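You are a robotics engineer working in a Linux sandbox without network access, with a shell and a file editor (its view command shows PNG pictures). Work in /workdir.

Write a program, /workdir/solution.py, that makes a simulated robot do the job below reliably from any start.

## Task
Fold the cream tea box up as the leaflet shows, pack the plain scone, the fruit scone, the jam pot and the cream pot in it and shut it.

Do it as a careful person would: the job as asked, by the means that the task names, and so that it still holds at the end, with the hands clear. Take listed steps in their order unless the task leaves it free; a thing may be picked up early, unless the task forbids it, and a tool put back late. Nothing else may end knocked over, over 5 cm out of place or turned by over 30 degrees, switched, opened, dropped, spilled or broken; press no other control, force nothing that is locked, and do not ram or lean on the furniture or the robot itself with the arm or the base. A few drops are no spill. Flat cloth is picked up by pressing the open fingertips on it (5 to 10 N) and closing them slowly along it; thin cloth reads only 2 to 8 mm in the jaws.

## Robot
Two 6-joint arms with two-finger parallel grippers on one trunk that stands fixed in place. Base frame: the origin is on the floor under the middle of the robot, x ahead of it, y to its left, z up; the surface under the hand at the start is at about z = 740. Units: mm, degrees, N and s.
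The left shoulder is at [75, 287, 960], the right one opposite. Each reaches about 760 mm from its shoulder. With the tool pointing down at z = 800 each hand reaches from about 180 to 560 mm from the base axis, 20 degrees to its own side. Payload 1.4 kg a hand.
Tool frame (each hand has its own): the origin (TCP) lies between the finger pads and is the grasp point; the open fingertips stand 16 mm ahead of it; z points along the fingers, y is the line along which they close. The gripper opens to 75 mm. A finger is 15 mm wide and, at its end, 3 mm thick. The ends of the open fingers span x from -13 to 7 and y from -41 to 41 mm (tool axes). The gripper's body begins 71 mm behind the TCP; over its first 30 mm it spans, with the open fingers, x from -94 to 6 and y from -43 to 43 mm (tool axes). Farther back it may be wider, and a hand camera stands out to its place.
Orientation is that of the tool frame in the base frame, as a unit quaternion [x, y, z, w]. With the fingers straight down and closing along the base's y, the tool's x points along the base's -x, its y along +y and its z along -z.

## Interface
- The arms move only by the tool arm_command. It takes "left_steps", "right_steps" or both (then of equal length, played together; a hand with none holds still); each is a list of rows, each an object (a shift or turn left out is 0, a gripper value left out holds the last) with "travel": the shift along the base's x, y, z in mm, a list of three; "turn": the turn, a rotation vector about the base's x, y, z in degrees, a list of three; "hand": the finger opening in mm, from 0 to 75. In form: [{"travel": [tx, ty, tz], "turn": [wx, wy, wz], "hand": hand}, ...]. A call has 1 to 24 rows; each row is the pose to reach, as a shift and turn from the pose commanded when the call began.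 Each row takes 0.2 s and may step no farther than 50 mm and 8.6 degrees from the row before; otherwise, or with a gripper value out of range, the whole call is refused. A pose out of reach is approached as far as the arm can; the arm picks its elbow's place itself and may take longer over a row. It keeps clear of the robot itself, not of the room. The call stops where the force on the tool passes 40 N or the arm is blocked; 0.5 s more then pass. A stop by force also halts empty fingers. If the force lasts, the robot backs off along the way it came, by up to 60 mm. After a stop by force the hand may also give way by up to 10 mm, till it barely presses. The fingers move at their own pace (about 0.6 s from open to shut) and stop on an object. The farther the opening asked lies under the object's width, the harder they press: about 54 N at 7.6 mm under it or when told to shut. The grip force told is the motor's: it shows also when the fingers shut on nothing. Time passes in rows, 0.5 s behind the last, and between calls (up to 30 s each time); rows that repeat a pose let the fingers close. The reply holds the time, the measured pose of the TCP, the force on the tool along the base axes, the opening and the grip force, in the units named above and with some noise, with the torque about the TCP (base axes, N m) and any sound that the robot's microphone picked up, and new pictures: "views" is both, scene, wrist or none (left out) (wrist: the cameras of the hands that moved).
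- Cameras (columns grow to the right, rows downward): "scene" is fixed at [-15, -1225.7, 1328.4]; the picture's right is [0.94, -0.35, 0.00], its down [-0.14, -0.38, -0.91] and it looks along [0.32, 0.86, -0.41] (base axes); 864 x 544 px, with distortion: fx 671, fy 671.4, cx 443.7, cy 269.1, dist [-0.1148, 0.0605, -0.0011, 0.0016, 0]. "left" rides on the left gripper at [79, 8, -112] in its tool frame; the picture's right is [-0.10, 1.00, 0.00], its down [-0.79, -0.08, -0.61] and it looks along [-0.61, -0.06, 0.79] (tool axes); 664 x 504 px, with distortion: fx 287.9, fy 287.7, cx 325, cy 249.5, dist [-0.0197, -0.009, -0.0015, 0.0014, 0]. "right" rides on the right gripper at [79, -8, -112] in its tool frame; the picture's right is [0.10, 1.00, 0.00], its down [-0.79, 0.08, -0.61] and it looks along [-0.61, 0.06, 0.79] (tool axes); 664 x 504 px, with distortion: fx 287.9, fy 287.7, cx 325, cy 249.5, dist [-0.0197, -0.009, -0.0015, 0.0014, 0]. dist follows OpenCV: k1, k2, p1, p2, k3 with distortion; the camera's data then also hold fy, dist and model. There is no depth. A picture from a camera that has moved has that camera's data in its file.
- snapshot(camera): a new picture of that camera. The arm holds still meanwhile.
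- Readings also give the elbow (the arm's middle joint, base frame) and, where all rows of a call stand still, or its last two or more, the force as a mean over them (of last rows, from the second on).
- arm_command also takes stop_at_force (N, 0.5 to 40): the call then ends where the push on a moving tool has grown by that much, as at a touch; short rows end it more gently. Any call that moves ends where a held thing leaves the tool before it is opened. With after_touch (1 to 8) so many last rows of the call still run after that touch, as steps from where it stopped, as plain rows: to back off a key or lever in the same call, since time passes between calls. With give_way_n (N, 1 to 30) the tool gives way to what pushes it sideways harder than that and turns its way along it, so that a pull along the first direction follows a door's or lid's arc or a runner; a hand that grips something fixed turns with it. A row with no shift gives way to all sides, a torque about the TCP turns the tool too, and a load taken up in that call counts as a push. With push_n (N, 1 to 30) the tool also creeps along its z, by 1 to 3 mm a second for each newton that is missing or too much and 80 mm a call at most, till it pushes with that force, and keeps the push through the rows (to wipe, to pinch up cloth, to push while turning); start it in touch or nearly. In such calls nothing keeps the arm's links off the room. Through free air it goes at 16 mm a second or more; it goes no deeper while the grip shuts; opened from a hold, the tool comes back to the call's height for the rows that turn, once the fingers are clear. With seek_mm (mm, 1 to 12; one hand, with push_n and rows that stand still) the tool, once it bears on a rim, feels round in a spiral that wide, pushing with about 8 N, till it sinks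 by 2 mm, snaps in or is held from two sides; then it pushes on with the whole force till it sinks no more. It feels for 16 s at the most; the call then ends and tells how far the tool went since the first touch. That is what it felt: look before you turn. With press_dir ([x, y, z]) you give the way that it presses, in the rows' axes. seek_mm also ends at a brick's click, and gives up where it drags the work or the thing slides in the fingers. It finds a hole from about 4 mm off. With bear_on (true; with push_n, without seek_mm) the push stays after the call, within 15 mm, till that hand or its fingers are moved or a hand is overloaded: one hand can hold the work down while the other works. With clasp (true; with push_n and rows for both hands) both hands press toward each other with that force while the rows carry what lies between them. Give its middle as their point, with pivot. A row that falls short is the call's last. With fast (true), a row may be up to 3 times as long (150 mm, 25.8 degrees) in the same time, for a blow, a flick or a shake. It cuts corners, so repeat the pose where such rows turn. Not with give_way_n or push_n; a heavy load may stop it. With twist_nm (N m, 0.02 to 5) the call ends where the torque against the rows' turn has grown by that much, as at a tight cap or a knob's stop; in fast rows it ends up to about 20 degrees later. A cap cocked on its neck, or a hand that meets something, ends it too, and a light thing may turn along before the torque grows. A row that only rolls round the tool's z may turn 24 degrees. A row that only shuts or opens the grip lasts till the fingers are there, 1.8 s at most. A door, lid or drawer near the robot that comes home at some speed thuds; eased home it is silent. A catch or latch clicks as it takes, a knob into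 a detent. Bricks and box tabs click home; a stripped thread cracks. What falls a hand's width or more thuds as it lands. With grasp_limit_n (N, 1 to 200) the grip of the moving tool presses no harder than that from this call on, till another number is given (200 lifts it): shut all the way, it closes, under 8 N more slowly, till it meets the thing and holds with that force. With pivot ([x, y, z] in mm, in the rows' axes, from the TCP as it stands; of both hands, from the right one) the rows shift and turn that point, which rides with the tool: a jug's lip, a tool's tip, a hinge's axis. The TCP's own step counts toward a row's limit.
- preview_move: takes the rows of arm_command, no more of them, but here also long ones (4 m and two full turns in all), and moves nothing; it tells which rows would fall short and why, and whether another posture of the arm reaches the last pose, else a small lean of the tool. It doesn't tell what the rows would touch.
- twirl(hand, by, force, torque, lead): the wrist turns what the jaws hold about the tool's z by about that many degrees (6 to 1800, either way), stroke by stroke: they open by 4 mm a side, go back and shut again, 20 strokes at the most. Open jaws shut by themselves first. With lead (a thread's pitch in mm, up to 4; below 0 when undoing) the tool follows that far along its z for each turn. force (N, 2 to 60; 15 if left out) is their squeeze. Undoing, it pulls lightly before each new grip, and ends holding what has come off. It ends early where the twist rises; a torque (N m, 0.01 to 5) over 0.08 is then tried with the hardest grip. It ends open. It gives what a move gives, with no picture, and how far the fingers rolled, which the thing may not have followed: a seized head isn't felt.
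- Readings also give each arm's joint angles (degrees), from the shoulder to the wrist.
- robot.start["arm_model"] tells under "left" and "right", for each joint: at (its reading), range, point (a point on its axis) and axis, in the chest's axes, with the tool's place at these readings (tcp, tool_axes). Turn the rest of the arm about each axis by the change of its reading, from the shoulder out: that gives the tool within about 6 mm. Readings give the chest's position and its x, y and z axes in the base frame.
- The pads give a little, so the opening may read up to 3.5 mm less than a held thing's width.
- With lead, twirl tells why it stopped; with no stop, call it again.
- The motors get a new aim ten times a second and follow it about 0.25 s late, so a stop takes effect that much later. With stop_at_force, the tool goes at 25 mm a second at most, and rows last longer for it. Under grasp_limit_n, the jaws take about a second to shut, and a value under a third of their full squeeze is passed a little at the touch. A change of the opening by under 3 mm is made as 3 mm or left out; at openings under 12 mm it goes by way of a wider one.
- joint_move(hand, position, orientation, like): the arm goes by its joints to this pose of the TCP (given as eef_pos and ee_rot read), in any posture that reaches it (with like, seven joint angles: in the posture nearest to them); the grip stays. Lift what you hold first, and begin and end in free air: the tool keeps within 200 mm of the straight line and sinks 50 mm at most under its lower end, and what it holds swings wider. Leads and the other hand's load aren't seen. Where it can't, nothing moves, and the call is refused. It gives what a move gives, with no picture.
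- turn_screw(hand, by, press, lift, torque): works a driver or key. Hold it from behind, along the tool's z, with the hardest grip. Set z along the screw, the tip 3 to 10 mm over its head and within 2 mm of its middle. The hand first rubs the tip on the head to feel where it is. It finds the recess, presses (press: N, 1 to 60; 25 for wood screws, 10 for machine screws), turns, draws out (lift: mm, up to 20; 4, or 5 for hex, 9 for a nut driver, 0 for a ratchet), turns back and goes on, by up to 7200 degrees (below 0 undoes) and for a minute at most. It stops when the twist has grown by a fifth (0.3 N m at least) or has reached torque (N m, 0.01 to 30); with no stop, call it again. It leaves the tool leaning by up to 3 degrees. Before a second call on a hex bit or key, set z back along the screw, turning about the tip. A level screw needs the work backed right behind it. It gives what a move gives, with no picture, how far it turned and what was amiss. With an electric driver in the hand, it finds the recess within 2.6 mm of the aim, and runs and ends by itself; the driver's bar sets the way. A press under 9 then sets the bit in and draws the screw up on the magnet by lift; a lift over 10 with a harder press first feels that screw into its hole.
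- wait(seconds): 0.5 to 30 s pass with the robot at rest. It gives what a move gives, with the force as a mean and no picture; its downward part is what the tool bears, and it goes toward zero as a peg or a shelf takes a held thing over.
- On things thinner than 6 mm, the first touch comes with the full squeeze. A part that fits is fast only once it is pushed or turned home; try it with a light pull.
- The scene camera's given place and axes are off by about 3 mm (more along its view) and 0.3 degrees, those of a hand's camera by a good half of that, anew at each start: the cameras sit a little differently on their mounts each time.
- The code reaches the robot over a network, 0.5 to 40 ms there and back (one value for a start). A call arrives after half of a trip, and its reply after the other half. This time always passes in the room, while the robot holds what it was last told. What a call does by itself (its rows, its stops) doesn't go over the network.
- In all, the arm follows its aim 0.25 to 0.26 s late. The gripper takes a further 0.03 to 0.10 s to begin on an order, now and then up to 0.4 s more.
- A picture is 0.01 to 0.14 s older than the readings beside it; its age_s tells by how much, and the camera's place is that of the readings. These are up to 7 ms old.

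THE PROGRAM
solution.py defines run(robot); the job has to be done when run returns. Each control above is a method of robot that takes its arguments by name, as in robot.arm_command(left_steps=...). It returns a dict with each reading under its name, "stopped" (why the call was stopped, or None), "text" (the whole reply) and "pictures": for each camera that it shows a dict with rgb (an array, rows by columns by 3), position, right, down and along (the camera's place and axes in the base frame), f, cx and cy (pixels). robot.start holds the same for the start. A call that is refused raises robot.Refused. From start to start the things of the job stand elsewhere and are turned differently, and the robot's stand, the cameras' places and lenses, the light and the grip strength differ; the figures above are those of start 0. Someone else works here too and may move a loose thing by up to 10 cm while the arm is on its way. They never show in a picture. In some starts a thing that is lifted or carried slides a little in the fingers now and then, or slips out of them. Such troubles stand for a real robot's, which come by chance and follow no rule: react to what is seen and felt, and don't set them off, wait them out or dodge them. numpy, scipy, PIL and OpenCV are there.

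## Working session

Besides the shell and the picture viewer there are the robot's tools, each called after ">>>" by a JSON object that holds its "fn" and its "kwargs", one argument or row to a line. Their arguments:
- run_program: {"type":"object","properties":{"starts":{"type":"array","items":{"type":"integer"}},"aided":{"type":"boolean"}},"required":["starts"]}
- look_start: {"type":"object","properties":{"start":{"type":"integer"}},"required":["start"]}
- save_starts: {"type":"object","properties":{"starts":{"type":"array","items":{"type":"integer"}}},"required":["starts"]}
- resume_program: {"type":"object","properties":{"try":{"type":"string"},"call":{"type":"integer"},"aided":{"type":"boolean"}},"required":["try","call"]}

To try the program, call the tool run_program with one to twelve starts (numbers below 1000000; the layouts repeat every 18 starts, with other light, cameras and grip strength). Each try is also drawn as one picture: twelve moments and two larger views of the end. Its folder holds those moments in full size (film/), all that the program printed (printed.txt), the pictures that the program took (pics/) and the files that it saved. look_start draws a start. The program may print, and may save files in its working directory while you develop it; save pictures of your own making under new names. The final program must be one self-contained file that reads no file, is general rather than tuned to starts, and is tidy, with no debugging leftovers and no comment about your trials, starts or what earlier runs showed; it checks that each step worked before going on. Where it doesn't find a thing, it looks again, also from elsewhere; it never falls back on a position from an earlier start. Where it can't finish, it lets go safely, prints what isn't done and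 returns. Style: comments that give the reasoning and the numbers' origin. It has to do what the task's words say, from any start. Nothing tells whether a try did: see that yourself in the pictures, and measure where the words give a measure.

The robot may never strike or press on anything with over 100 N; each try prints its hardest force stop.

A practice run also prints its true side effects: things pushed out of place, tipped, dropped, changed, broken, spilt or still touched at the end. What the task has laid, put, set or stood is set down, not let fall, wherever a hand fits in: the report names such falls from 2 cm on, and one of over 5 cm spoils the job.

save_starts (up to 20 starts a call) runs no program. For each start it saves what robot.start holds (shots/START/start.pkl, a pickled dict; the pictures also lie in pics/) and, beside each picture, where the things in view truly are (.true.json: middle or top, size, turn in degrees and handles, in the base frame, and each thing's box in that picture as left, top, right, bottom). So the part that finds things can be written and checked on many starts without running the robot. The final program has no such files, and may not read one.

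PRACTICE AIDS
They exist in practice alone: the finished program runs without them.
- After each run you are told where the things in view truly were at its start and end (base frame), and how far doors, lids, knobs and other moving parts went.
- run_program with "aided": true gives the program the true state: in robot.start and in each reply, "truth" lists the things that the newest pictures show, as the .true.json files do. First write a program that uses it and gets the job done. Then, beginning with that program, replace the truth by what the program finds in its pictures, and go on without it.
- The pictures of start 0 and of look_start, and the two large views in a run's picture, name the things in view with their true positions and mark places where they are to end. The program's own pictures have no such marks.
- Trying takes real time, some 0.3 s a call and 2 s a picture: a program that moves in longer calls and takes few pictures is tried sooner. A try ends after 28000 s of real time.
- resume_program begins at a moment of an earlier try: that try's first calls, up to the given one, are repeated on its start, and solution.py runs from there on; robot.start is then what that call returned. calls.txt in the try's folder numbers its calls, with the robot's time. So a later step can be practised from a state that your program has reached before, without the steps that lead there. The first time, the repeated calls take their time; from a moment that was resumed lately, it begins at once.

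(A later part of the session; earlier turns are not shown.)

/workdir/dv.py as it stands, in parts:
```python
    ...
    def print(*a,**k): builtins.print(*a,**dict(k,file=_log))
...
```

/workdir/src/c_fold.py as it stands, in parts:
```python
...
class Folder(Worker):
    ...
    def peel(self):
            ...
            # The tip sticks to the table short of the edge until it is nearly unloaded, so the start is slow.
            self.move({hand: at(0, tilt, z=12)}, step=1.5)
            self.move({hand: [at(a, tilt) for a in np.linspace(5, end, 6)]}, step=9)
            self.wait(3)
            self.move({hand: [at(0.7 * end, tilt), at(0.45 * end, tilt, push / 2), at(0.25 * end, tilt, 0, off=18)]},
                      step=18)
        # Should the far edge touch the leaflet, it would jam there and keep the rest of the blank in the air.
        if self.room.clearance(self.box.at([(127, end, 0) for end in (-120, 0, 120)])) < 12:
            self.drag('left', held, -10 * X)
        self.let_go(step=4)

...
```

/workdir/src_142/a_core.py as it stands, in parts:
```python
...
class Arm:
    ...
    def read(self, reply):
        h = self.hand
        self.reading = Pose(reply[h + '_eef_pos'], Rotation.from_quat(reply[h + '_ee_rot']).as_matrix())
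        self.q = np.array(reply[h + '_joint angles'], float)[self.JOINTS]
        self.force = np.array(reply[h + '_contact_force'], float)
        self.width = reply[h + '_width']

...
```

>>> {"fn": "run_program", "kwargs": {
  "starts": [295,313,331],
  "aided": true
}}

```text
start 295: the program ran to its end; ended at 236 s after 150 calls; force stops 0; side effects: none; picture: runs/143_start295/film.png
truly, at the start (base frame, mm): cream tea box middle [340.0, 103.0, 741.0], turned 167.0 degrees; plain scone middle [405.0, 417.0, 760.0], turned -111.0 degrees; cream tea box inside top [340.0, 102.0, 743.0], turned 167.0 degrees; fruit scone middle [437.0, 501.0, 760.0], turned -71.0 degrees; jam pot middle [389.0, -357.0, 760.0], turned -66.0 degrees; cream pot middle [472.0, -321.0, 759.0], turned -66.0 degrees; cream tea box lid middle [290.0, -107.0, 741.0], turned to 0.0 degrees (shut 90.0, open 0.0); cream tea box left lid wing middle [383.0, -132.0, 741.0], turned to 0.0 degrees (shut 90.0, open 0.0); cream tea box back wall middle [314.0, -5.0, 741.0], turned to -0.0 degrees (shut 90.0, open 0.0); cream tea box left back ear middle [417.0, -28.0, 741.0], turned to 0.0 degrees (shut 90.0, open 0.0); cream tea box wall top middle [372.0, 235.0, 741.0], turned to 0.0 degrees (shut 90.0, open 0.0); cream tea box front wall middle [366.0, 211.0, 741.0], turned to -0.0 degrees (shut 90.0, open 0.0); cream tea box right front ear middle [264.0, 238.0, 741.0], turned to -0.0 degrees (shut 90.0, open 0.0); cream tea box inner wall middle [378.0, 259.0, 741.0], turned to 0.0 degrees (shut 90.0, open 0.0); cream tea box right lid wing middle [196.0, -88.0, 741.0], turned to 0.0 degrees (shut 90.0, open 0.0); cream tea box lid flap middle [266.0, -205.0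, 741.0], turned to 0.0 degrees (shut 90.0, open 0.0)
truly, at the end (base frame, mm): cream tea box middle [390.0, 71.0, 741.0], turned 176.0 degrees; plain scone middle [405.0, 417.0, 760.0], turned -111.0 degrees; cream tea box inside top [390.0, 70.0, 743.0], turned 176.0 degrees; fruit scone middle [437.0, 501.0, 760.0], turned -71.0 degrees; jam pot middle [389.0, -357.0, 760.0], turned -66.0 degrees; cream pot middle [472.0, -321.0, 759.0], turned -66.0 degrees; cream tea box right back ear middle [291.0, -31.0, 763.0], turned to -13.8 degrees (shut 90.0, open 0.0); cream tea box right front ear middle [307.0, 190.0, 763.0], turned to -13.9 degrees (shut 90.0, open 0.0); cream tea box front wall middle [398.0, 182.0, 742.0], turned to 0.4 degrees (shut 90.0, open 0.0); cream tea box wall top middle [400.0, 207.0, 742.0], turned to 0.0 degrees (shut 90.0, open 0.0); cream tea box inner wall middle [402.0, 231.0, 742.0], turned to 0.2 degrees (shut 90.0, open 0.0); cream tea box back wall middle [381.0, -39.0, 742.0], turned to 0.1 degrees (shut 90.0, open 0.0); cream tea box right lid wing middle [277.0, -140.0, 742.0], turned to 1.4 degrees (shut 90.0, open 0.0); cream tea box right side middle [305.0, 78.0, 763.0], turned to 87.2 degrees (shut 90.0, open 0.0); cream tea box left front ear middle [489.0, 176.0, 763.0], turned to -11.9 degrees (shut 90.0, open 0.0); cream tea box lid middle [373.0, -144.0, 742.0], turned to -0.1 degrees (shut 90.0, open 0.0)
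truly, parts that move: cream tea box lid turns from 90 (shut) to 0 (open) degrees: 0 at the start, -0.2 to 0.1 on the way, -0.1 at the end; cream tea box left lid wing turns from 90 (shut) to 0 (open) degrees: 0 at the start, 0 to 1.4 on the way, 1.4 at the end; cream tea box back wall turns from 90 (shut) to 0 (open) degrees: -0 at the start, -0.8 to 14.9 on the way, 0.1 at the end; cream tea box left back ear turns from 90 (shut) to 0 (open) degrees: 0 at the start, -26.8 to 0.3 on the way, -11.9 at the end; cream tea box wall top turns from 90 (shut) to 0 (open) degrees: 0 at the start, 0 to 0.8 on the way, 0 at the end; cream tea box front wall turns from 90 (shut) to 0 (open) degrees: -0 at the start, -0.1 to 3.4 on the way, 0.4 at the end; cream tea box right front ear turns from 90 (shut) to 0 (open) degrees: -0 at the start, -29.7 to 0.1 on the way, -13.9 at the end; cream tea box inner wall turns from 90 (shut) to 0 (open) degrees: 0 at the start, 0 to 0.2 on the way, 0.2 at the end
done

start 313: the program ran to its end; ended at 218 s after 128 calls; force stops 0; side effects: none; picture: runs/143_start313/film.png
truly, at the start (base frame, mm): cream tea box middle [340.0, 103.0, 741.0], turned 167.0 degrees; plain scone middle [405.0, 417.0, 760.0], turned -111.0 degrees; cream tea box inside top [340.0, 101.0, 743.0], turned 167.0 degrees; fruit scone middle [437.0, 501.0, 760.0], turned -71.0 degrees; jam pot middle [389.0, -357.0, 760.0], turned -66.0 degrees; cream pot middle [471.0, -321.0, 759.0], turned -66.0 degrees; preserves tray middle [430.0, -339.0, 745.0], turned -66.0 degrees; cream tea box right side middle [238.0, 128.0, 741.0], turned to 0.0 degrees (shut 90.0, open 0.0); cream tea box right front ear middle [264.0, 237.0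, 741.0], turned to -0.0 degrees (shut 90.0, open 0.0); cream tea box front wall middle [366.0, 211.0, 741.0], turned to -0.0 degrees (shut 90.0, open 0.0); cream tea box wall top middle [372.0, 235.0, 741.0], turned to 0.0 degrees (shut 90.0, open 0.0); cream tea box inner wall middle [378.0, 259.0, 741.0], turned to 0.0 degrees (shut 90.0, open 0.0); cream tea box right back ear middle [212.0, 21.0, 741.0], turned to 0.0 degrees (shut 90.0, open 0.0); cream tea box left side middle [443.0, 78.0, 741.0], turned to 0.0 degrees (shut 90.0, open 0.0); cream tea box back wall middle [314.0, -5.0, 741.0], turned to -0.0 degrees (shut 90.0, open 0.0); cream tea box left front ear middle [469.0, 188.0, 741.0], turned to -0.0 degrees (shut 90.0, open 0.0)
truly, at the end (base frame, mm): cream tea box middle [392.0, 71.0, 741.0], turned 176.0 degrees; plain scone middle [405.0, 417.0, 760.0], turned -111.0 degrees; cream tea box inside top [392.0, 69.0, 743.0], turned 176.0 degrees; fruit scone middle [437.0, 501.0, 760.0], turned -71.0 degrees; jam pot middle [389.0, -357.0, 760.0], turned -66.0 degrees; cream pot middle [471.0, -321.0, 759.0], turned -66.0 degrees; cream tea box right back ear middle [294.0, -32.0, 763.0], turned to -12.7 degrees (shut 90.0, open 0.0); cream tea box right front ear middle [310.0, 189.0, 763.0], turned to -12.8 degrees (shut 90.0, open 0.0); cream tea box front wall middle [401.0, 181.0, 742.0], turned to 0.3 degrees (shut 90.0, open 0.0); cream tea box wall top middle [402.0, 206.0, 742.0], turned to 0.1 degrees (shut 90.0, open 0.0); cream tea box inner wall middle [404.0, 230.0, 742.0], turned to 0.2 degrees (shut 90.0, open 0.0); cream tea box back wall middle [384.0, -40.0, 742.0], turned to 0.8 degrees (shut 90.0, open 0.0); cream tea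 box right lid wing middle [280.0, -141.0, 742.0], turned to 1.4 degrees (shut 90.0, open 0.0); cream tea box right side middle [307.0, 77.0, 763.0], turned to 86.8 degrees (shut 90.0, open 0.0); cream tea box left front ear middle [492.0, 175.0, 763.0], turned to -13.1 degrees (shut 90.0, open 0.0); cream tea box lid middle [376.0, -145.0, 742.0], turned to -1.0 degrees (shut 90.0, open 0.0)
truly, parts that move: cream tea box right side turns from 90 (shut) to 0 (open) degrees: 0 at the start, -0.1 to 146.7 on the way, 86.8 at the end; cream tea box right front ear turns from 90 (shut) to 0 (open) degrees: -0 at the start, -28.2 to 0.1 on the way, -12.8 at the end; cream tea box front wall turns from 90 (shut) to 0 (open) degrees: -0 at the start, -0.2 to 3.7 on the way, 0.3 at the end; cream tea box wall top turns from 90 (shut) to 0 (open) degrees: 0 at the start, 0 to 0.5 on the way, 0.1 at the end; cream tea box inner wall turns from 90 (shut) to 0 (open) degrees: 0 at the start, 0 to 0.2 on the way, 0.2 at the end; cream tea box right back ear turns from 90 (shut) to 0 (open) degrees: 0 at the start, -28.1 to 1.9 on the way, -12.7 at the end; cream tea box left side turns from 90 (shut) to 0 (open) degrees: 0 at the start, 0 to 146.6 on the way, 87 at the end; cream tea box back wall turns from 90 (shut) to 0 (open) degrees: -0 at the start, -0 to 15.7 on the way, 0.8 at the end
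done

start 331: the program ran to its end; ended at 227 s after 139 calls; force stops 0; side effects: none; picture: runs/143_start331/film.png
truly, at the start (base frame, mm): cream tea box middle [340.0, 103.0, 741.0], turned 167.0 degrees; plain scone middle [405.0, 417.0, 760.0], turned -111.0 degrees; cream tea box inside top [340.0, 101.0, 743.0], turned 167.0 degrees; fruit scone middle [437.0, 501.0, 760.0], turned -71.0 degrees; jam pot middle [389.0, -357.0, 760.0], turned -66.0 degrees; cream pot middle [471.0, -321.0, 759.0], turned -66.0 degrees; cream tea box front wall middle [366.0, 211.0, 741.0], turned to -0.0 degrees (shut 90.0, open 0.0); cream tea box wall top middle [372.0, 235.0, 741.0], turned to 0.0 degrees (shut 90.0, open 0.0); cream tea box inner wall middle [378.0, 259.0, 741.0], turned to 0.0 degrees (shut 90.0, open 0.0); cream tea box right front ear middle [264.0, 237.0, 741.0], turned to -0.0 degrees (shut 90.0, open 0.0); cream tea box right side middle [238.0, 128.0, 741.0], turned to 0.0 degrees (shut 90.0, open 0.0); preserves tray middle [430.0, -339.0, 745.0], turned -66.0 degrees; cream tea box left front ear middle [469.0, 188.0, 741.0], turned to -0.0 degrees (shut 90.0, open 0.0); cream tea box left side middle [443.0, 78.0, 741.0], turned to 0.0 degrees (shut 90.0, open 0.0); cream tea box back wall middle [314.0, -5.0, 741.0], turned to -0.0 degrees (shut 90.0, open 0.0); cream tea box right back ear middle [212.0, 21.0, 741.0], turned to 0.0 degrees (shut 90.0, open 0.0)
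truly, at the end (base frame, mm): cream tea box middle [393.0, 77.0, 741.0], turned 176.0 degrees; plain scone middle [405.0, 417.0, 760.0], turned -111.0 degrees; cream tea box inside top [393.0, 75.0, 743.0], turned 176.0 degrees; fruit scone middle [437.0, 501.0, 760.0], turned -71.0 degrees; jam pot middle [389.0, -357.0, 760.0], turned -66.0 degrees; cream pot middle [471.0, -321.0, 759.0], turned -66.0 degrees; cream tea box right back ear middle [294.0, -25.0, 763.0], turned to -13.8 degrees (shut 90.0, open 0.0); cream tea box right front ear middle [310.0, 196.0, 763.0], turned to -13.8 degrees (shut 90.0, open 0.0); cream tea box front wall middle [401.0, 188.0, 742.0], turned to 0.3 degrees (shut 90.0, open 0.0); cream tea box wall top middle [403.0, 212.0, 742.0], turned to 0.1 degrees (shut 90.0, open 0.0); cream tea box inner wall middle [405.0, 237.0, 742.0], turned to 0.1 degrees (shut 90.0, open 0.0); cream tea box back wall middle [385.0, -33.0, 742.0], turned to 0.9 degrees (shut 90.0, open 0.0); cream tea box right lid wing middle [281.0, -134.0, 742.0], turned to 1.4 degrees (shut 90.0, open 0.0); cream tea box right side middle [308.0, 83.0, 763.0], turned to 87.2 degrees (shut 90.0, open 0.0); cream tea box left front ear middle [492.0, 182.0, 763.0], turned to -13.3 degrees (shut 90.0, open 0.0); cream tea box lid middle [377.0, -139.0, 742.0], turned to -1.1 degrees (shut 90.0, open 0.0)
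truly, parts that move: cream tea box front wall turns from 90 (shut) to 0 (open) degrees: -0 at the start, -0.2 to 3.7 on the way, 0.3 at the end; cream tea box wall top turns from 90 (shut) to 0 (open) degrees: 0 at the start, 0 to 0.3 on the way, 0.1 at the end; cream tea box inner wall turns from 90 (shut) to 0 (open) degrees: 0 at the start, 0 to 0.1 on the way, 0.1 at the end; cream tea box right front ear turns from 90 (shut) to 0 (open) degrees: -0 at the start, -29.6 to -0 on the way, -13.8 at the end; cream tea box right side turns from 90 (shut) to 0 (open) degrees: 0 at the start, 0 to 146.9 on the way, 87.2 at the end; cream tea box left front ear turns from 90 (shut) to 0 (open) degrees: -0 at the start, -28.4 to 0.3 on the way, -13.3 at the end; cream tea box left side turns from 90 (shut) to 0 (open) degrees: 0 at the start, 0 to 146.7 on the way, 87.1 at the end; cream tea box back wall turns from 90 (shut) to 0 (open) degrees: -0 at the start, -0 to 15.7 on the way, 0.9 at the end
done
```

```bash
cd /workdir; for s in 295 313 331; do python3 - <<EOF
import re
L=open('runs/143_start$s/log.txt').read().split('\n')
print('$s'); print('\n'.join(l[:150] for l in L[:16]))
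EOF
done
```

```text
295
12 survey box[329.  103.7] -13.1 err[0. 0.] 0.0 edge 0 [-0.2  0.6 -1.2] [ 0.2  0.4 -2.1]
12 13s PEEL
12 13s SLIDE [377.  74.]
16 17s    approach  [83 64] box[329. 104.] -13.0 err[-0.1  0.2] 0.1
23 26s    inspect  [73 81] box[377.9  74.4] -7.1 err[-0.3  0.4] 0.2
23 26s SLIDE [377.  74.]
27 29s    approach  [67 55] box[377.5  74.2] -7.0 err[-0.7  0.2] 0.3
34 37s    inspect  [79 84] box[377.9  74.9] -4.8 err[-0.2 -0. ] 0.1
34 37s SLIDE [377.  74.]
38 39s    approach  [63 57] box[377.5  74.6] -4.8 err[-0.6 -0.4] 0.1
45 46s    inspect  [81 82] box[377.3  74.5] -4.9 err[-0.8 -0.5] 0.0
49 51s    approach  [70 60] box[377.  74.] -4.9 err[-1.1 -1. ] -0.0
   floor 0.7
      held LS=27 BW=8 F [ 1.   0.7 26.5] [-5.  -1.2  0.1]
      held RS=5 LS=45 BW=15 F [ 1.   1.  27.3] [-3.3 -1.3 -1.5]
72 99s    inspect  [78 75] box[372.4  73.3] -3.4 err[-0.8  0.3] 0.3 LS=15/17 LBE=4/0
313
12 survey box[328.3 104.3] -13.0 err[0. 0.] 0.0 edge 0 [-0.3  0.1  1.2] [ 2.9  1.4 -3.8]
12 14s PEEL
12 14s SLIDE [374.  62.]
16 18s    approach  [89 81] box[328.  104.3] -12.9 err[-0.3 -0.1] 0.1
23 28s    inspect  [80 86] box[375.5  59.8] -5.2 err[-1.1  0.1] 0.2
27 32s    approach  [65 74] box[375.2  59.7] -5.3 err[-1.3 -0. ] 0.1
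   floor -1.2
      held F [ 0.2  0.5 26.8] [1.1 0.7 0.4]
      held LS=46 F [ 0.7  1.  26.7] [-2.6 -1.3 -2.1]
50 81s    inspect  [79 71] box[374.4  60.1] -5.2 err[-1.2  0.4] 0.2 LS=15/18 LBE=3/0
50 81s SWEEP left 1 146
50 81s SLIDE [359.  74.]
54 86s    approach  [71 60] box[373.8  60. ] -5.3 err[-1.8  0.2] 0.1 LS=23/18? LBE=-1/0?
61 95s    inspect  [84 87] box[364.3  73.4] -0.5 err[-1.2 -0.1] 0.3 LS=17/18?
65 99s    approach  [90 79] box[364.5  72.6] -0.6 err[-1. -1.] 0.2
      held LS=147 LFE=-28 LBE=-28 F [ 5.   1.8 12.1] [ 0.1 -0.2 25.6]
331
12 survey box[329.1 104.4] -13.2 err[0. 0.] 0.0 edge 0 [-0.8  1.5  0.6] [ 1.   1.  -3.4]
12 14s PEEL
12 14s SLIDE [377.  80.]
16 18s    approach  [89 80] box[328.5 104.1] -13.0 err[-0.5 -0.5] 0.2
23 27s    inspect  [79 85] box[379.4  78.7] -7.2 err[-0.8 -0. ] 0.1
23 27s SLIDE [377.  80.]
27 30s    approach  [77 67] box[378.9  78.8] -7.2 err[-1.3  0.1] 0.1
34 38s    inspect  [87 87] box[378.8  79.9] -5.5 err[-1.4  0.2] 0.1
38 42s    approach  [84 71] box[378.8  79.3] -5.6 err[-1.4 -0.4] 0.0
   floor -0.1
      held LS=27 BW=8 F [ 1.3  1.5 26.8] [-3.6  0.  -0.8]
      held RS=5 LS=46 BW=15 F [ 1.8  1.  27.4] [-2.8 -2.1 -1.7]
61 91s    inspect  [81 79] box[376.9  79.7] -5.1 err[-1.3 -0. ] 0.4 LS=15/17? LBE=3/0
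61 91s SWEEP left 1 146
61 91s SLIDE [359.  74.]
65 96s    approach  [70 54] box[376.6  79.7] -5.2 err[-1.6 -0.1] 0.4 LS=25/17? LBE=-0/0?
```

```bash
cd /workdir; sed -i "s/self.drag('left', held, -10 \* X)/self.drag('left', held, -14 * X)/" src/c_fold.py; grep -n "self.drag" src/c_fold.py; ./stub.sh "whole(d)"
```

```text
314:            self.drag('left', held, -14 * X)
```

>>> {"fn": "run_program", "kwargs": {
  "starts": [298,299,300,301,302,303,304,305,306,307,308,349],
  "aided": true
}}

```text
start 298: the program ran to its end; ended at 861 s after 488 calls; force stops 0; side effects: none; picture: runs/144_start298/film.png
truly, at the start (base frame, mm): cream tea box middle [447.0, 31.0, 741.0], turned 159.0 degrees; plain scone middle [517.0, 343.0, 760.0], turned 10.0 degrees; cream tea box inside top [446.0, 30.0, 743.0], turned 159.0 degrees; fruit scone middle [428.0, 327.0, 760.0], turned 50.0 degrees; jam pot middle [393.0, -477.0, 760.0], turned -13.0 degrees; cream pot middle [413.0, -389.0, 759.0], turned -13.0 degrees; cream tea box right lid wing middle [277.0, -138.0, 741.0], turned to 0.0 degrees (shut 90.0, open 0.0); cream tea box lid middle [368.0, -170.0, 741.0], turned to 0.0 degrees (shut 90.0, open 0.0); cream tea box right back ear middle [308.0, -33.0, 741.0], turned to 0.0 degrees (shut 90.0, open 0.0); cream tea box lid flap middle [331.0, -264.0, 741.0], turned to 0.0 degrees (shut 90.0, open 0.0); cream tea box back wall middle [406.0, -72.0, 741.0], turned to -0.0 degrees (shut 90.0, open 0.0); cream tea box left lid wing middle [456.0, -208.0, 741.0], turned to 0.0 degrees (shut 90.0, open 0.0); cream tea box left back ear middle [505.0, -110.0, 741.0], turned to 0.0 degrees (shut 90.0, open 0.0); cream tea box right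 side middle [348.0, 70.0, 741.0], turned to 0.0 degrees (shut 90.0, open 0.0); scone tray middle [472.0, 335.0, 745.0], turned 100.0 degrees; cream tea box left side middle [545.0, -7.0, 741.0], turned to 0.0 degrees (shut 90.0, open 0.0)
truly, at the end (base frame, mm): cream tea box inside top [385.0, 47.0, 743.0], turned 176.0 degrees; cream tea box lid middle [384.0, 41.0, 781.0], turned to 95.0 degrees (shut 90.0, open 0.0); cream tea box right lid wing middle [305.0, 50.0, 765.0], turned to 89.9 degrees (shut 90.0, open 0.0); cream tea box right side middle [301.0, 55.0, 763.0], turned to 89.6 degrees (shut 90.0, open 0.0); cream tea box wall top middle [391.0, 134.0, 785.0], turned to 88.6 degrees (shut 90.0, open 0.0); cream tea box right front ear middle [334.0, 139.0, 763.0], turned to 89.5 degrees (shut 90.0, open 0.0); cream tea box inner wall middle [391.0, 130.0, 764.0], turned to 90.4 degrees (shut 90.0, open 0.0); cream tea box lid flap middle [391.0, 126.0, 761.0], turned to 84.5 degrees (shut 90.0, open 0.0); cream tea box front wall middle [392.0, 138.0, 763.0], turned to 89.3 degrees (shut 90.0, open 0.0); cream tea box right back ear middle [318.0, -33.0, 763.0], turned to 89.3 degrees (shut 90.0, open 0.0); cream tea box back wall middle [378.0, -41.0, 763.0], turned to 87.2 degrees (shut 90.0, open 0.0); cream tea box left lid wing middle [463.0, 37.0, 765.0], turned to 90.2 degrees (shut 90.0, open 0.0); cream tea box left side middle [469.0, 42.0, 763.0], turned to 89.6 degrees (shut 90.0, open 0.0); preserves tray middle [403.0, -433.0, 745.0], turned -13.0 degrees; scone tray middle [472.0, 335.0, 745.0], turned 100.0 degrees; box leaflet middle [700.0, 15.0, 873.0], turned -91.0 degrees
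truly, parts that move: cream tea box right lid wing turns from 90 (shut) to 0 (open) degrees: 0 at the start, 0 to 151.3 on the way, 89.9 at the end; cream tea box lid turns from 90 (shut) to 0 (open) degrees: 0 at the start, -1.2 to 95.1 on the way, 95 at the end; cream tea box right back ear turns from 90 (shut) to 0 (open) degrees: 0 at the start, -29.5 to 151.2 on the way, 89.3 at the end; cream tea box lid flap turns from 90 (shut) to 0 (open) degrees: 0 at the start, -2.8 to 120.1 on the way, 84.5 at the end; cream tea box back wall turns from 90 (shut) to 0 (open) degrees: -0 at the start, -0.2 to 90.9 on the way, 87.2 at the end; cream tea box left lid wing turns from 90 (shut) to 0 (open) degrees: 0 at the start, 0 to 151.8 on the way, 90.2 at the end; cream tea box left back ear turns from 90 (shut) to 0 (open) degrees: 0 at the start, -27.5 to 159.6 on the way, 89.3 at the end; cream tea box right side turns from 90 (shut) to 0 (open) degrees: 0 at the start, -0.1 to 146.9 on the way, 89.6 at the end
done

start 299: the program ran to its end; ended at 935 s after 511 calls; force stops 0; side effects: none; picture: runs/144_start299/film.png
truly, at the start (base frame, mm): cream tea box middle [479.0, 52.0, 741.0], turned 150.0 degrees; plain scone middle [481.0, 409.0, 760.0], turned -23.0 degrees; cream tea box inside top [478.0, 51.0, 743.0], turned 150.0 degrees; fruit scone middle [398.0, 444.0, 760.0], turned 17.0 degrees; jam pot middle [559.0, -417.0, 760.0], turned -16.0 degrees; cream pot middle [585.0, -331.0, 759.0], turned -16.0 degrees; cream tea box right side middle [388.0, 106.0, 741.0], turned to 0.0 degrees (shut 90.0, open 0.0); cream tea box right back ear middle [333.0, 10.0, 741.0], turned to 0.0 degrees (shut 90.0, open 0.0);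 cream tea box right front ear middle [445.0, 203.0, 741.0], turned to -0.0 degrees (shut 90.0, open 0.0); cream tea box back wall middle [423.0, -43.0, 741.0], turned to -0.0 degrees (shut 90.0, open 0.0); preserves tray middle [572.0, -374.0, 745.0], turned -16.0 degrees; cream tea box right lid wing middle [286.0, -88.0, 741.0], turned to 0.0 degrees (shut 90.0, open 0.0); cream tea box front wall middle [535.0, 148.0, 741.0], turned to -0.0 degrees (shut 90.0, open 0.0); cream tea box lid flap middle [319.0, -222.0, 741.0], turned to 0.0 degrees (shut 90.0, open 0.0); cream tea box wall top middle [548.0, 169.0, 741.0], turned to 0.0 degrees (shut 90.0, open 0.0); cream tea box inner wall middle [560.0, 190.0, 741.0], turned to 0.0 degrees (shut 90.0, open 0.0)
truly, at the end (base frame, mm): cream tea box middle [386.0, 40.0, 741.0], turned 175.0 degrees; cream tea box inside top [386.0, 38.0, 743.0], turned 175.0 degrees; cream tea box wall top middle [393.0, 126.0, 785.0], turned to 88.7 degrees (shut 90.0, open 0.0); cream tea box right side middle [302.0, 47.0, 763.0], turned to 89.7 degrees (shut 90.0, open 0.0); cream tea box right lid wing middle [306.0, 41.0, 765.0], turned to 90.2 degrees (shut 90.0, open 0.0); cream tea box lid middle [385.0, 33.0, 781.0], turned to 95.0 degrees (shut 90.0, open 0.0); cream tea box inner wall middle [392.0, 122.0, 763.0], turned to 90.3 degrees (shut 90.0, open 0.0); cream tea box right back ear middle [319.0, -41.0, 763.0], turned to 89.3 degrees (shut 90.0, open 0.0); cream tea box front wall middle [393.0, 129.0, 763.0], turned to 89.3 degrees (shut 90.0, open 0.0); cream tea box lid flap middle [392.0, 117.0, 761.0], turned to 84.5 degrees (shut 90.0, open 0.0); cream tea box back wall middle [379.0, -50.0, 763.0],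 turned to 87.2 degrees (shut 90.0, open 0.0); cream tea box left side middle [470.0, 33.0, 763.0], turned to 89.6 degrees (shut 90.0, open 0.0); scone tray middle [440.0, 427.0, 745.0], turned 67.0 degrees; preserves tray middle [572.0, -374.0, 745.0], turned -17.0 degrees
truly, parts that move: cream tea box right side turns from 90 (shut) to 0 (open) degrees: 0 at the start, -3 to 146.3 on the way, 89.7 at the end; cream tea box right back ear turns from 90 (shut) to 0 (open) degrees: 0 at the start, -27.9 to 148.6 on the way, 89.3 at the end; cream tea box right front ear turns from 90 (shut) to 0 (open) degrees: -0 at the start, -27.9 to 139.8 on the way, 89.5 at the end; cream tea box back wall turns from 90 (shut) to 0 (open) degrees: -0 at the start, -0.5 to 90.8 on the way, 87.2 at the end; cream tea box right lid wing turns from 90 (shut) to 0 (open) degrees: 0 at the start, 0 to 151.9 on the way, 90.2 at the end; cream tea box front wall turns from 90 (shut) to 0 (open) degrees: -0 at the start, -0.1 to 90 on the way, 89.3 at the end; cream tea box lid flap turns from 90 (shut) to 0 (open) degrees: 0 at the start, -2.3 to 124.2 on the way, 84.5 at the end; cream tea box wall top turns from 90 (shut) to 0 (open) degrees: 0 at the start, 0 to 97.5 on the way, 88.7 at the end
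done

start 300: the program ran to its end; ended at 919 s after 510 calls; force stops 0; side effects: none; picture: runs/144_start300/film.png
truly, at the start (base frame, mm): cream tea box middle [419.0, -43.0, 741.0], turned -178.0 degrees; plain scone middle [363.0, 320.0, 760.0], turned 107.0 degrees; cream tea box inside top [419.0, -44.0, 743.0], turned -178.0 degrees; fruit scone middle [390.0, 234.0, 760.0], turned 147.0 degrees; jam pot middle [436.0, -469.0, 760.0], turned -161.0 degrees; cream pot middle [466.0, -554.0, 759.0], turned -161.0 degrees; scone tray middle [377.0, 277.0, 745.0], turned -163.0 degrees; cream tea box right lid wing middle [331.0, -265.0, 741.0], turned to 0.0 degrees (shut 90.0, open 0.0); cream tea box right back ear middle [318.0, -156.0, 741.0], turned to 0.0 degrees (shut 90.0, open 0.0); cream tea box lid middle [427.0, -259.0, 741.0], turned to 0.0 degrees (shut 90.0, open 0.0); cream tea box back wall middle [423.0, -153.0, 741.0], turned to -0.0 degrees (shut 90.0, open 0.0); cream tea box lid flap middle [430.0, -360.0, 741.0], turned to 0.0 degrees (shut 90.0, open 0.0); cream tea box right side middle [314.0, -46.0, 741.0], turned to 0.0 degrees (shut 90.0, open 0.0); cream tea box left lid wing middle [523.0, -259.0, 741.0], turned to 0.0 degrees (shut 90.0, open 0.0); cream tea box left back ear middle [528.0, -149.0, 741.0], turned to 0.0 degrees (shut 90.0, open 0.0); cream tea box inner wall middle [414.0, 117.0, 741.0], turned to 0.0 degrees (shut 90.0, open 0.0)
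truly, at the end (base frame, mm): cream tea box inside top [381.0, 40.0, 743.0], turned 176.0 degrees; cream tea box right lid wing middle [302.0, 43.0, 767.0], turned to 90.1 degrees (shut 90.0, open 0.0); cream tea box wall top middle [388.0, 127.0, 785.0], turned to 88.9 degrees (shut 90.0, open 0.0); cream tea box right side middle [297.0, 48.0, 763.0], turned to 89.5 degrees (shut 90.0, open 0.0); cream tea box lid middle [381.0, 34.0, 784.0], turned to 93.4 degrees (shut 90.0, open 0.0); cream tea box lid flap middle [387.0, 119.0, 766.0], turned to 86.0 degrees (shut 90.0, open 0.0); cream tea box right back ear middle [315.0, -40.0, 763.0], turned to 89.3 degrees (shut 90.0, open 0.0); cream tea box inner wall middle [388.0, 123.0, 763.0], turned to 90.1 degrees (shut 90.0, open 0.0); cream tea box front wall middle [388.0, 130.0, 763.0], turned to 89.3 degrees (shut 90.0, open 0.0); cream tea box back wall middle [374.0, -49.0, 763.0], turned to 87.1 degrees (shut 90.0, open 0.0); cream tea box left side middle [465.0, 35.0, 763.0], turned to 89.3 degrees (shut 90.0, open 0.0); scone tray middle [377.0, 277.0, 745.0], turned -163.0 degrees; box leaflet middle [664.0, -117.0, 873.0], turned -86.0 degrees
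truly, parts that move: cream tea box right lid wing turns from 90 (shut) to 0 (open) degrees: 0 at the start, 0 to 151.3 on the way, 90.1 at the end; cream tea box right back ear turns from 90 (shut) to 0 (open) degrees: 0 at the start, -40.2 to 148.6 on the way, 89.3 at the end; cream tea box lid turns from 90 (shut) to 0 (open) degrees: 0 at the start, -0.9 to 93.5 on the way, 93.4 at the end; cream tea box back wall turns from 90 (shut) to 0 (open) degrees: -0 at the start, -1.6 to 90.9 on the way, 87.1 at the end; cream tea box lid flap turns from 90 (shut) to 0 (open) degrees: 0 at the start, -3.9 to 119.9 on the way, 86 at the end; cream tea box right side turns from 90 (shut) to 0 (open) degrees: 0 at the start, -0.1 to 149.4 on the way, 89.5 at the end; cream tea box left lid wing turns from 90 (shut) to 0 (open) degrees: 0 at the start, 0 to 152.7 on the way, 91 at the end; cream tea box left back ear turns from 90 (shut) to 0 (open) degrees: 0 at the start, -27.9 to 161.7 on the way, 89.3 at the end
done

start 301: the program ran to its end; ended at 884 s after 480 calls; force stops 0; side effects: none; picture: runs/144_start301/film.png
truly, at the start (base frame, mm): cream tea box middle [374.0, 17.0, 741.0], turned 174.0 degrees; plain scone middle [545.0, 281.0, 760.0], turned -9.0 degrees; cream tea box inside top [374.0, 15.0, 743.0], turned 174.0 degrees; fruit scone middle [456.0, 295.0, 760.0], turned 31.0 degrees; jam pot middle [455.0, -515.0, 760.0], turned 11.0 degrees; cream pot middle [438.0, -426.0, 759.0], turned 11.0 degrees; cream tea box right back ear middle [257.0, -81.0, 741.0], turned to 0.0 degrees (shut 90.0, open 0.0); cream tea box right lid wing middle [254.0, -190.0, 741.0], turned to 0.0 degrees (shut 90.0, open 0.0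); cream tea box back wall middle [362.0, -93.0, 741.0], turned to -0.0 degrees (shut 90.0, open 0.0); cream tea box lid middle [350.0, -198.0, 741.0], turned to 0.0 degrees (shut 90.0, open 0.0); cream tea box right side middle [269.0, 29.0, 741.0], turned to 0.0 degrees (shut 90.0, open 0.0); cream tea box right front ear middle [281.0, 141.0, 741.0], turned to -0.0 degrees (shut 90.0, open 0.0); cream tea box left lid wing middle [445.0, -211.0, 741.0], turned to 0.0 degrees (shut 90.0, open 0.0); cream tea box lid flap middle [339.0, -298.0, 741.0], turned to 0.0 degrees (shut 90.0, open 0.0); cream tea box left back ear middle [467.0, -104.0, 741.0], turned to 0.0 degrees (shut 90.0, open 0.0); cream tea box front wall middle [386.0, 127.0, 741.0], turned to -0.0 degrees (shut 90.0, open 0.0)
truly, at the end (base frame, mm): cream tea box inside top [385.0, 47.0, 743.0], turned 175.0 degrees; cream tea box wall top middle [393.0, 134.0, 785.0], turned to 88.8 degrees (shut 90.0, open 0.0); cream tea box right side middle [302.0, 55.0, 763.0], turned to 89.6 degrees (shut 90.0, open 0.0); cream tea box right lid wing middle [306.0, 50.0, 765.0], turned to 89.9 degrees (shut 90.0, open 0.0); cream tea box lid middle [385.0, 41.0, 781.0], turned to 95.0 degrees (shut 90.0, open 0.0); cream tea box right back ear middle [319.0, -32.0, 763.0], turned to 89.3 degrees (shut 90.0, open 0.0); cream tea box inner wall middle [392.0, 130.0, 763.0], turned to 90.3 degrees (shut 90.0, open 0.0); cream tea box front wall middle [393.0, 138.0, 763.0], turned to 89.3 degrees (shut 90.0, open 0.0); cream tea box lid flap middle [392.0, 126.0, 761.0], turned to 84.5 degrees (shut 90.0, open 0.0); cream tea box back wall middle [378.0, -41.0, 763.0], turned to 87.2 degrees (shut 90.0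, open 0.0); cream tea box left side middle [469.0, 42.0, 763.0], turned to 89.6 degrees (shut 90.0, open 0.0); scone tray middle [501.0, 288.0, 745.0], turned 81.0 degrees; box leaflet middle [690.0, -36.0, 873.0], turned -89.0 degrees; preserves tray middle [447.0, -471.0, 745.0], turned 11.0 degrees
truly, parts that move: cream tea box right back ear turns from 90 (shut) to 0 (open) degrees: 0 at the start, -27.9 to 149.1 on the way, 89.3 at the end; cream tea box right lid wing turns from 90 (shut) to 0 (open) degrees: 0 at the start, 0 to 151.2 on the way, 89.9 at the end; cream tea box back wall turns from 90 (shut) to 0 (open) degrees: -0 at the start, -0.3 to 90.9 on the way, 87.2 at the end; cream tea box lid turns from 90 (shut) to 0 (open) degrees: 0 at the start, -1.7 to 95 on the way, 95 at the end; cream tea box right side turns from 90 (shut) to 0 (open) degrees: 0 at the start, -0.1 to 146.4 on the way, 89.6 at the end; cream tea box right front ear turns from 90 (shut) to 0 (open) degrees: -0 at the start, -27.9 to 143.7 on the way, 89.5 at the end; cream tea box left lid wing turns from 90 (shut) to 0 (open) degrees: 0 at the start, 0 to 152.1 on the way, 90.7 at the end; cream tea box lid flap turns from 90 (shut) to 0 (open) degrees: 0 at the start, -3 to 123.1 on the way, 84.5 at the end
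done

start 302: the program ran to its end; ended at 952 s after 532 calls; force stops 0; side effects: plain scone was let fall 5 cm into its place; picture: runs/144_start302/film.png
truly, at the start (base frame, mm): cream tea box middle [387.0, 86.0, 741.0], turned 155.0 degrees; plain scone middle [335.0, 439.0, 760.0], turned -108.0 degrees; cream tea box inside top [386.0, 84.0, 743.0], turned 155.0 degrees; fruit scone middle [363.0, 524.0, 760.0], turned -68.0 degrees; jam pot middle [491.0, -341.0, 760.0], turned 63.0 degrees; cream pot middle [411.0, -299.0, 759.0], turned 63.0 degrees; cream tea box right front ear middle [339.0, 232.0, 741.0], turned to -0.0 degrees (shut 90.0, open 0.0); cream tea box right side middle [291.0, 130.0, 741.0], turned to 0.0 degrees (shut 90.0, open 0.0); cream tea box front wall middle [434.0, 186.0, 741.0], turned to -0.0 degrees (shut 90.0, open 0.0); cream tea box wall top middle [444.0, 209.0, 741.0], turned to 0.0 degrees (shut 90.0, open 0.0); cream tea box inner wall middle [454.0, 231.0, 741.0], turned to 0.0 degrees (shut 90.0, open 0.0); preserves tray middle [451.0, -320.0, 745.0], turned 63.0 degrees; cream tea box left front ear middle [530.0, 143.0, 741.0], turned to -0.0 degrees (shut 90.0, open 0.0); cream tea box right back ear middle [245.0, 30.0, 741.0], turned to 0.0 degrees (shut 90.0, open 0.0); cream tea box left side middle [483.0, 41.0, 741.0], turned to 0.0 degrees (shut 90.0, open 0.0); cream tea box back wall middle [340.0, -15.0, 741.0], turned to -0.0 degrees (shut 90.0, open 0.0)
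truly, at the end (base frame, mm): cream tea box inside top [389.0, 57.0, 743.0], turned 175.0 degrees; cream tea box lid middle [388.0, 52.0, 781.0], turned to 95.0 degrees (shut 90.0, open 0.0); cream tea box right lid wing middle [309.0, 61.0, 765.0], turned to 89.9 degrees (shut 90.0, open 0.0); cream tea box right side middle [305.0, 66.0, 763.0], turned to 89.9 degrees (shut 90.0, open 0.0); cream tea box wall top middle [396.0, 145.0, 785.0], turned to 88.5 degrees (shut 90.0, open 0.0); cream tea box inner wall middle [396.0, 141.0, 764.0], turned to 90.6 degrees (shut 90.0, open 0.0); cream tea box lid flap middle [395.0, 137.0, 761.0], turned to 84.5 degrees (shut 90.0, open 0.0); cream tea box front wall middle [396.0, 148.0, 763.0], turned to 89.3 degrees (shut 90.0, open 0.0); cream tea box right back ear middle [322.0, -21.0, 763.0], turned to 89.3 degrees (shut 90.0, open 0.0); cream tea box back wall middle [381.0, -31.0, 763.0], turned to 87.2 degrees (shut 90.0, open 0.0); cream tea box left lid wing middle [468.0, 48.0, 765.0], turned to 90.1 degrees (shut 90.0, open 0.0); cream tea box left side middle [473.0, 52.0, 763.0], turned to 89.6 degrees (shut 90.0, open 0.0); preserves tray middle [457.0, -321.0, 745.0], turned 60.0 degrees; box leaflet middle [668.0, 120.0, 873.0], turned -99.0 degrees; scone tray middle [349.0, 481.0, 745.0], turned -18.0 degrees
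truly, parts that move: cream tea box right front ear turns from 90 (shut) to 0 (open) degrees: -0 at the start, -27.9 to 143.9 on the way, 89.5 at the end; cream tea box right side turns from 90 (shut) to 0 (open) degrees: 0 at the start, 0 to 146.4 on the way, 89.9 at the end; cream tea box front wall turns from 90 (shut) to 0 (open) degrees: -0 at the start, -0 to 90 on the way, 89.3 at the end; cream tea box wall top turns from 90 (shut) to 0 (open) degrees: 0 at the start, -0.4 to 97.6 on the way, 88.5 at the end; cream tea box inner wall turns from 90 (shut) to 0 (open) degrees: 0 at the start, 0 to 108.2 on the way, 90.6 at the end; cream tea box left front ear turns from 90 (shut) to 0 (open) degrees: -0 at the start, -28.4 to 143.6 on the way, 89.5 at the end; cream tea box right back ear turns from 90 (shut) to 0 (open) degrees: 0 at the start, -27.9 to 147.2 on the way, 89.3 at the end; cream tea box left side turns from 90 (shut) to 0 (open) degrees: 0 at the start, 0 to 146.7 on the way, 89.6 at the end
done

start 303: the program ran to its end; ended at 862 s after 461 calls; force stops 0; side effects: none; picture: runs/144_start303/film.png
truly, at the start (base frame, mm): cream tea box middle [349.0, 75.0, 741.0], turned -160.0 degrees; plain scone middle [282.0, 422.0, 760.0], turned 167.0 degrees; cream tea box inside top [350.0, 74.0, 743.0], turned -160.0 degrees; fruit scone middle [370.0, 402.0, 760.0], turned -153.0 degrees; jam pot middle [317.0, -351.0, 760.0], turned -123.0 degrees; cream pot middle [392.0, -400.0, 759.0], turned -123.0 degrees; preserves tray middle [354.0, -376.0, 745.0], turned -123.0 degrees; cream tea box front wall middle [312.0, 180.0, 741.0], turned to -0.0 degrees (shut 90.0, open 0.0); cream tea box wall top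 middle [304.0, 203.0, 741.0], turned to 0.0 degrees (shut 90.0, open 0.0); cream tea box inner wall middle [296.0, 226.0, 741.0], turned to 0.0 degrees (shut 90.0, open 0.0); cream tea box right front ear middle [212.0, 146.0, 741.0], turned to -0.0 degrees (shut 90.0, open 0.0); cream tea box left front ear middle [411.0, 217.0, 741.0], turned to -0.0 degrees (shut 90.0, open 0.0); cream tea box right side middle [250.0, 40.0, 741.0], turned to 0.0 degrees (shut 90.0, open 0.0); cream tea box left side middle [449.0, 111.0, 741.0], turned to 0.0 degrees (shut 90.0, open 0.0); cream tea box back wall middle [387.0, -29.0, 741.0], turned to -0.0 degrees (shut 90.0, open 0.0); cream tea box lid flap middle [456.0, -223.0, 741.0], turned to 0.0 degrees (shut 90.0, open 0.0)
truly, at the end (base frame, mm): cream tea box inside top [390.0, 59.0, 743.0], turned 179.0 degrees; cream tea box wall top middle [393.0, 146.0, 785.0], turned to 88.2 degrees (shut 90.0, open 0.0); cream tea box right side middle [306.0, 62.0, 763.0], turned to 89.6 degrees (shut 90.0, open 0.0); cream tea box right lid wing middle [311.0, 57.0, 765.0], turned to 90.0 degrees (shut 90.0, open 0.0); cream tea box lid middle [390.0, 53.0, 781.0], turned to 95.0 degrees (shut 90.0, open 0.0); cream tea box inner wall middle [392.0, 143.0, 764.0], turned to 90.8 degrees (shut 90.0, open 0.0); cream tea box front wall middle [393.0, 150.0, 763.0], turned to 89.3 degrees (shut 90.0, open 0.0); cream tea box right back ear middle [329.0, -24.0, 763.0], turned to 89.3 degrees (shut 90.0, open 0.0); cream tea box lid flap middle [392.0, 138.0, 761.0], turned to 84.6 degrees (shut 90.0, open 0.0); cream tea box back wall middle [388.0, -30.0, 763.0], turned to 87.2 degrees (shut 90.0, open 0.0); cream tea box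 left side middle [475.0, 59.0, 763.0], turned to 89.6 degrees (shut 90.0, open 0.0); preserves tray middle [354.0, -376.0, 745.0], turned -123.0 degrees; scone tray middle [326.0, 412.0, 745.0], turned -103.0 degrees; box leaflet middle [674.0, 31.0, 873.0], turned -89.0 degrees
truly, parts that move: cream tea box front wall turns from 90 (shut) to 0 (open) degrees: -0 at the start, -0.1 to 90 on the way, 89.3 at the end; cream tea box wall top turns from 90 (shut) to 0 (open) degrees: 0 at the start, 0 to 97.5 on the way, 88.2 at the end; cream tea box inner wall turns from 90 (shut) to 0 (open) degrees: 0 at the start, 0 to 110.5 on the way, 90.8 at the end; cream tea box right front ear turns from 90 (shut) to 0 (open) degrees: -0 at the start, -27.9 to 143.4 on the way, 89.5 at the end; cream tea box left front ear turns from 90 (shut) to 0 (open) degrees: -0 at the start, -27.9 to 142.8 on the way, 89.5 at the end; cream tea box right side turns from 90 (shut) to 0 (open) degrees: 0 at the start, -0.1 to 146.5 on the way, 89.6 at the end; cream tea box left side turns from 90 (shut) to 0 (open) degrees: 0 at the start, 0 to 146.4 on the way, 89.6 at the end; cream tea box back wall turns from 90 (shut) to 0 (open) degrees: -0 at the start, -1.7 to 90.8 on the way, 87.2 at the end
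done

start 304: the program ran to its end; ended at 932 s after 516 calls; force stops 0; side effects: none; picture: runs/144_start304/film.png
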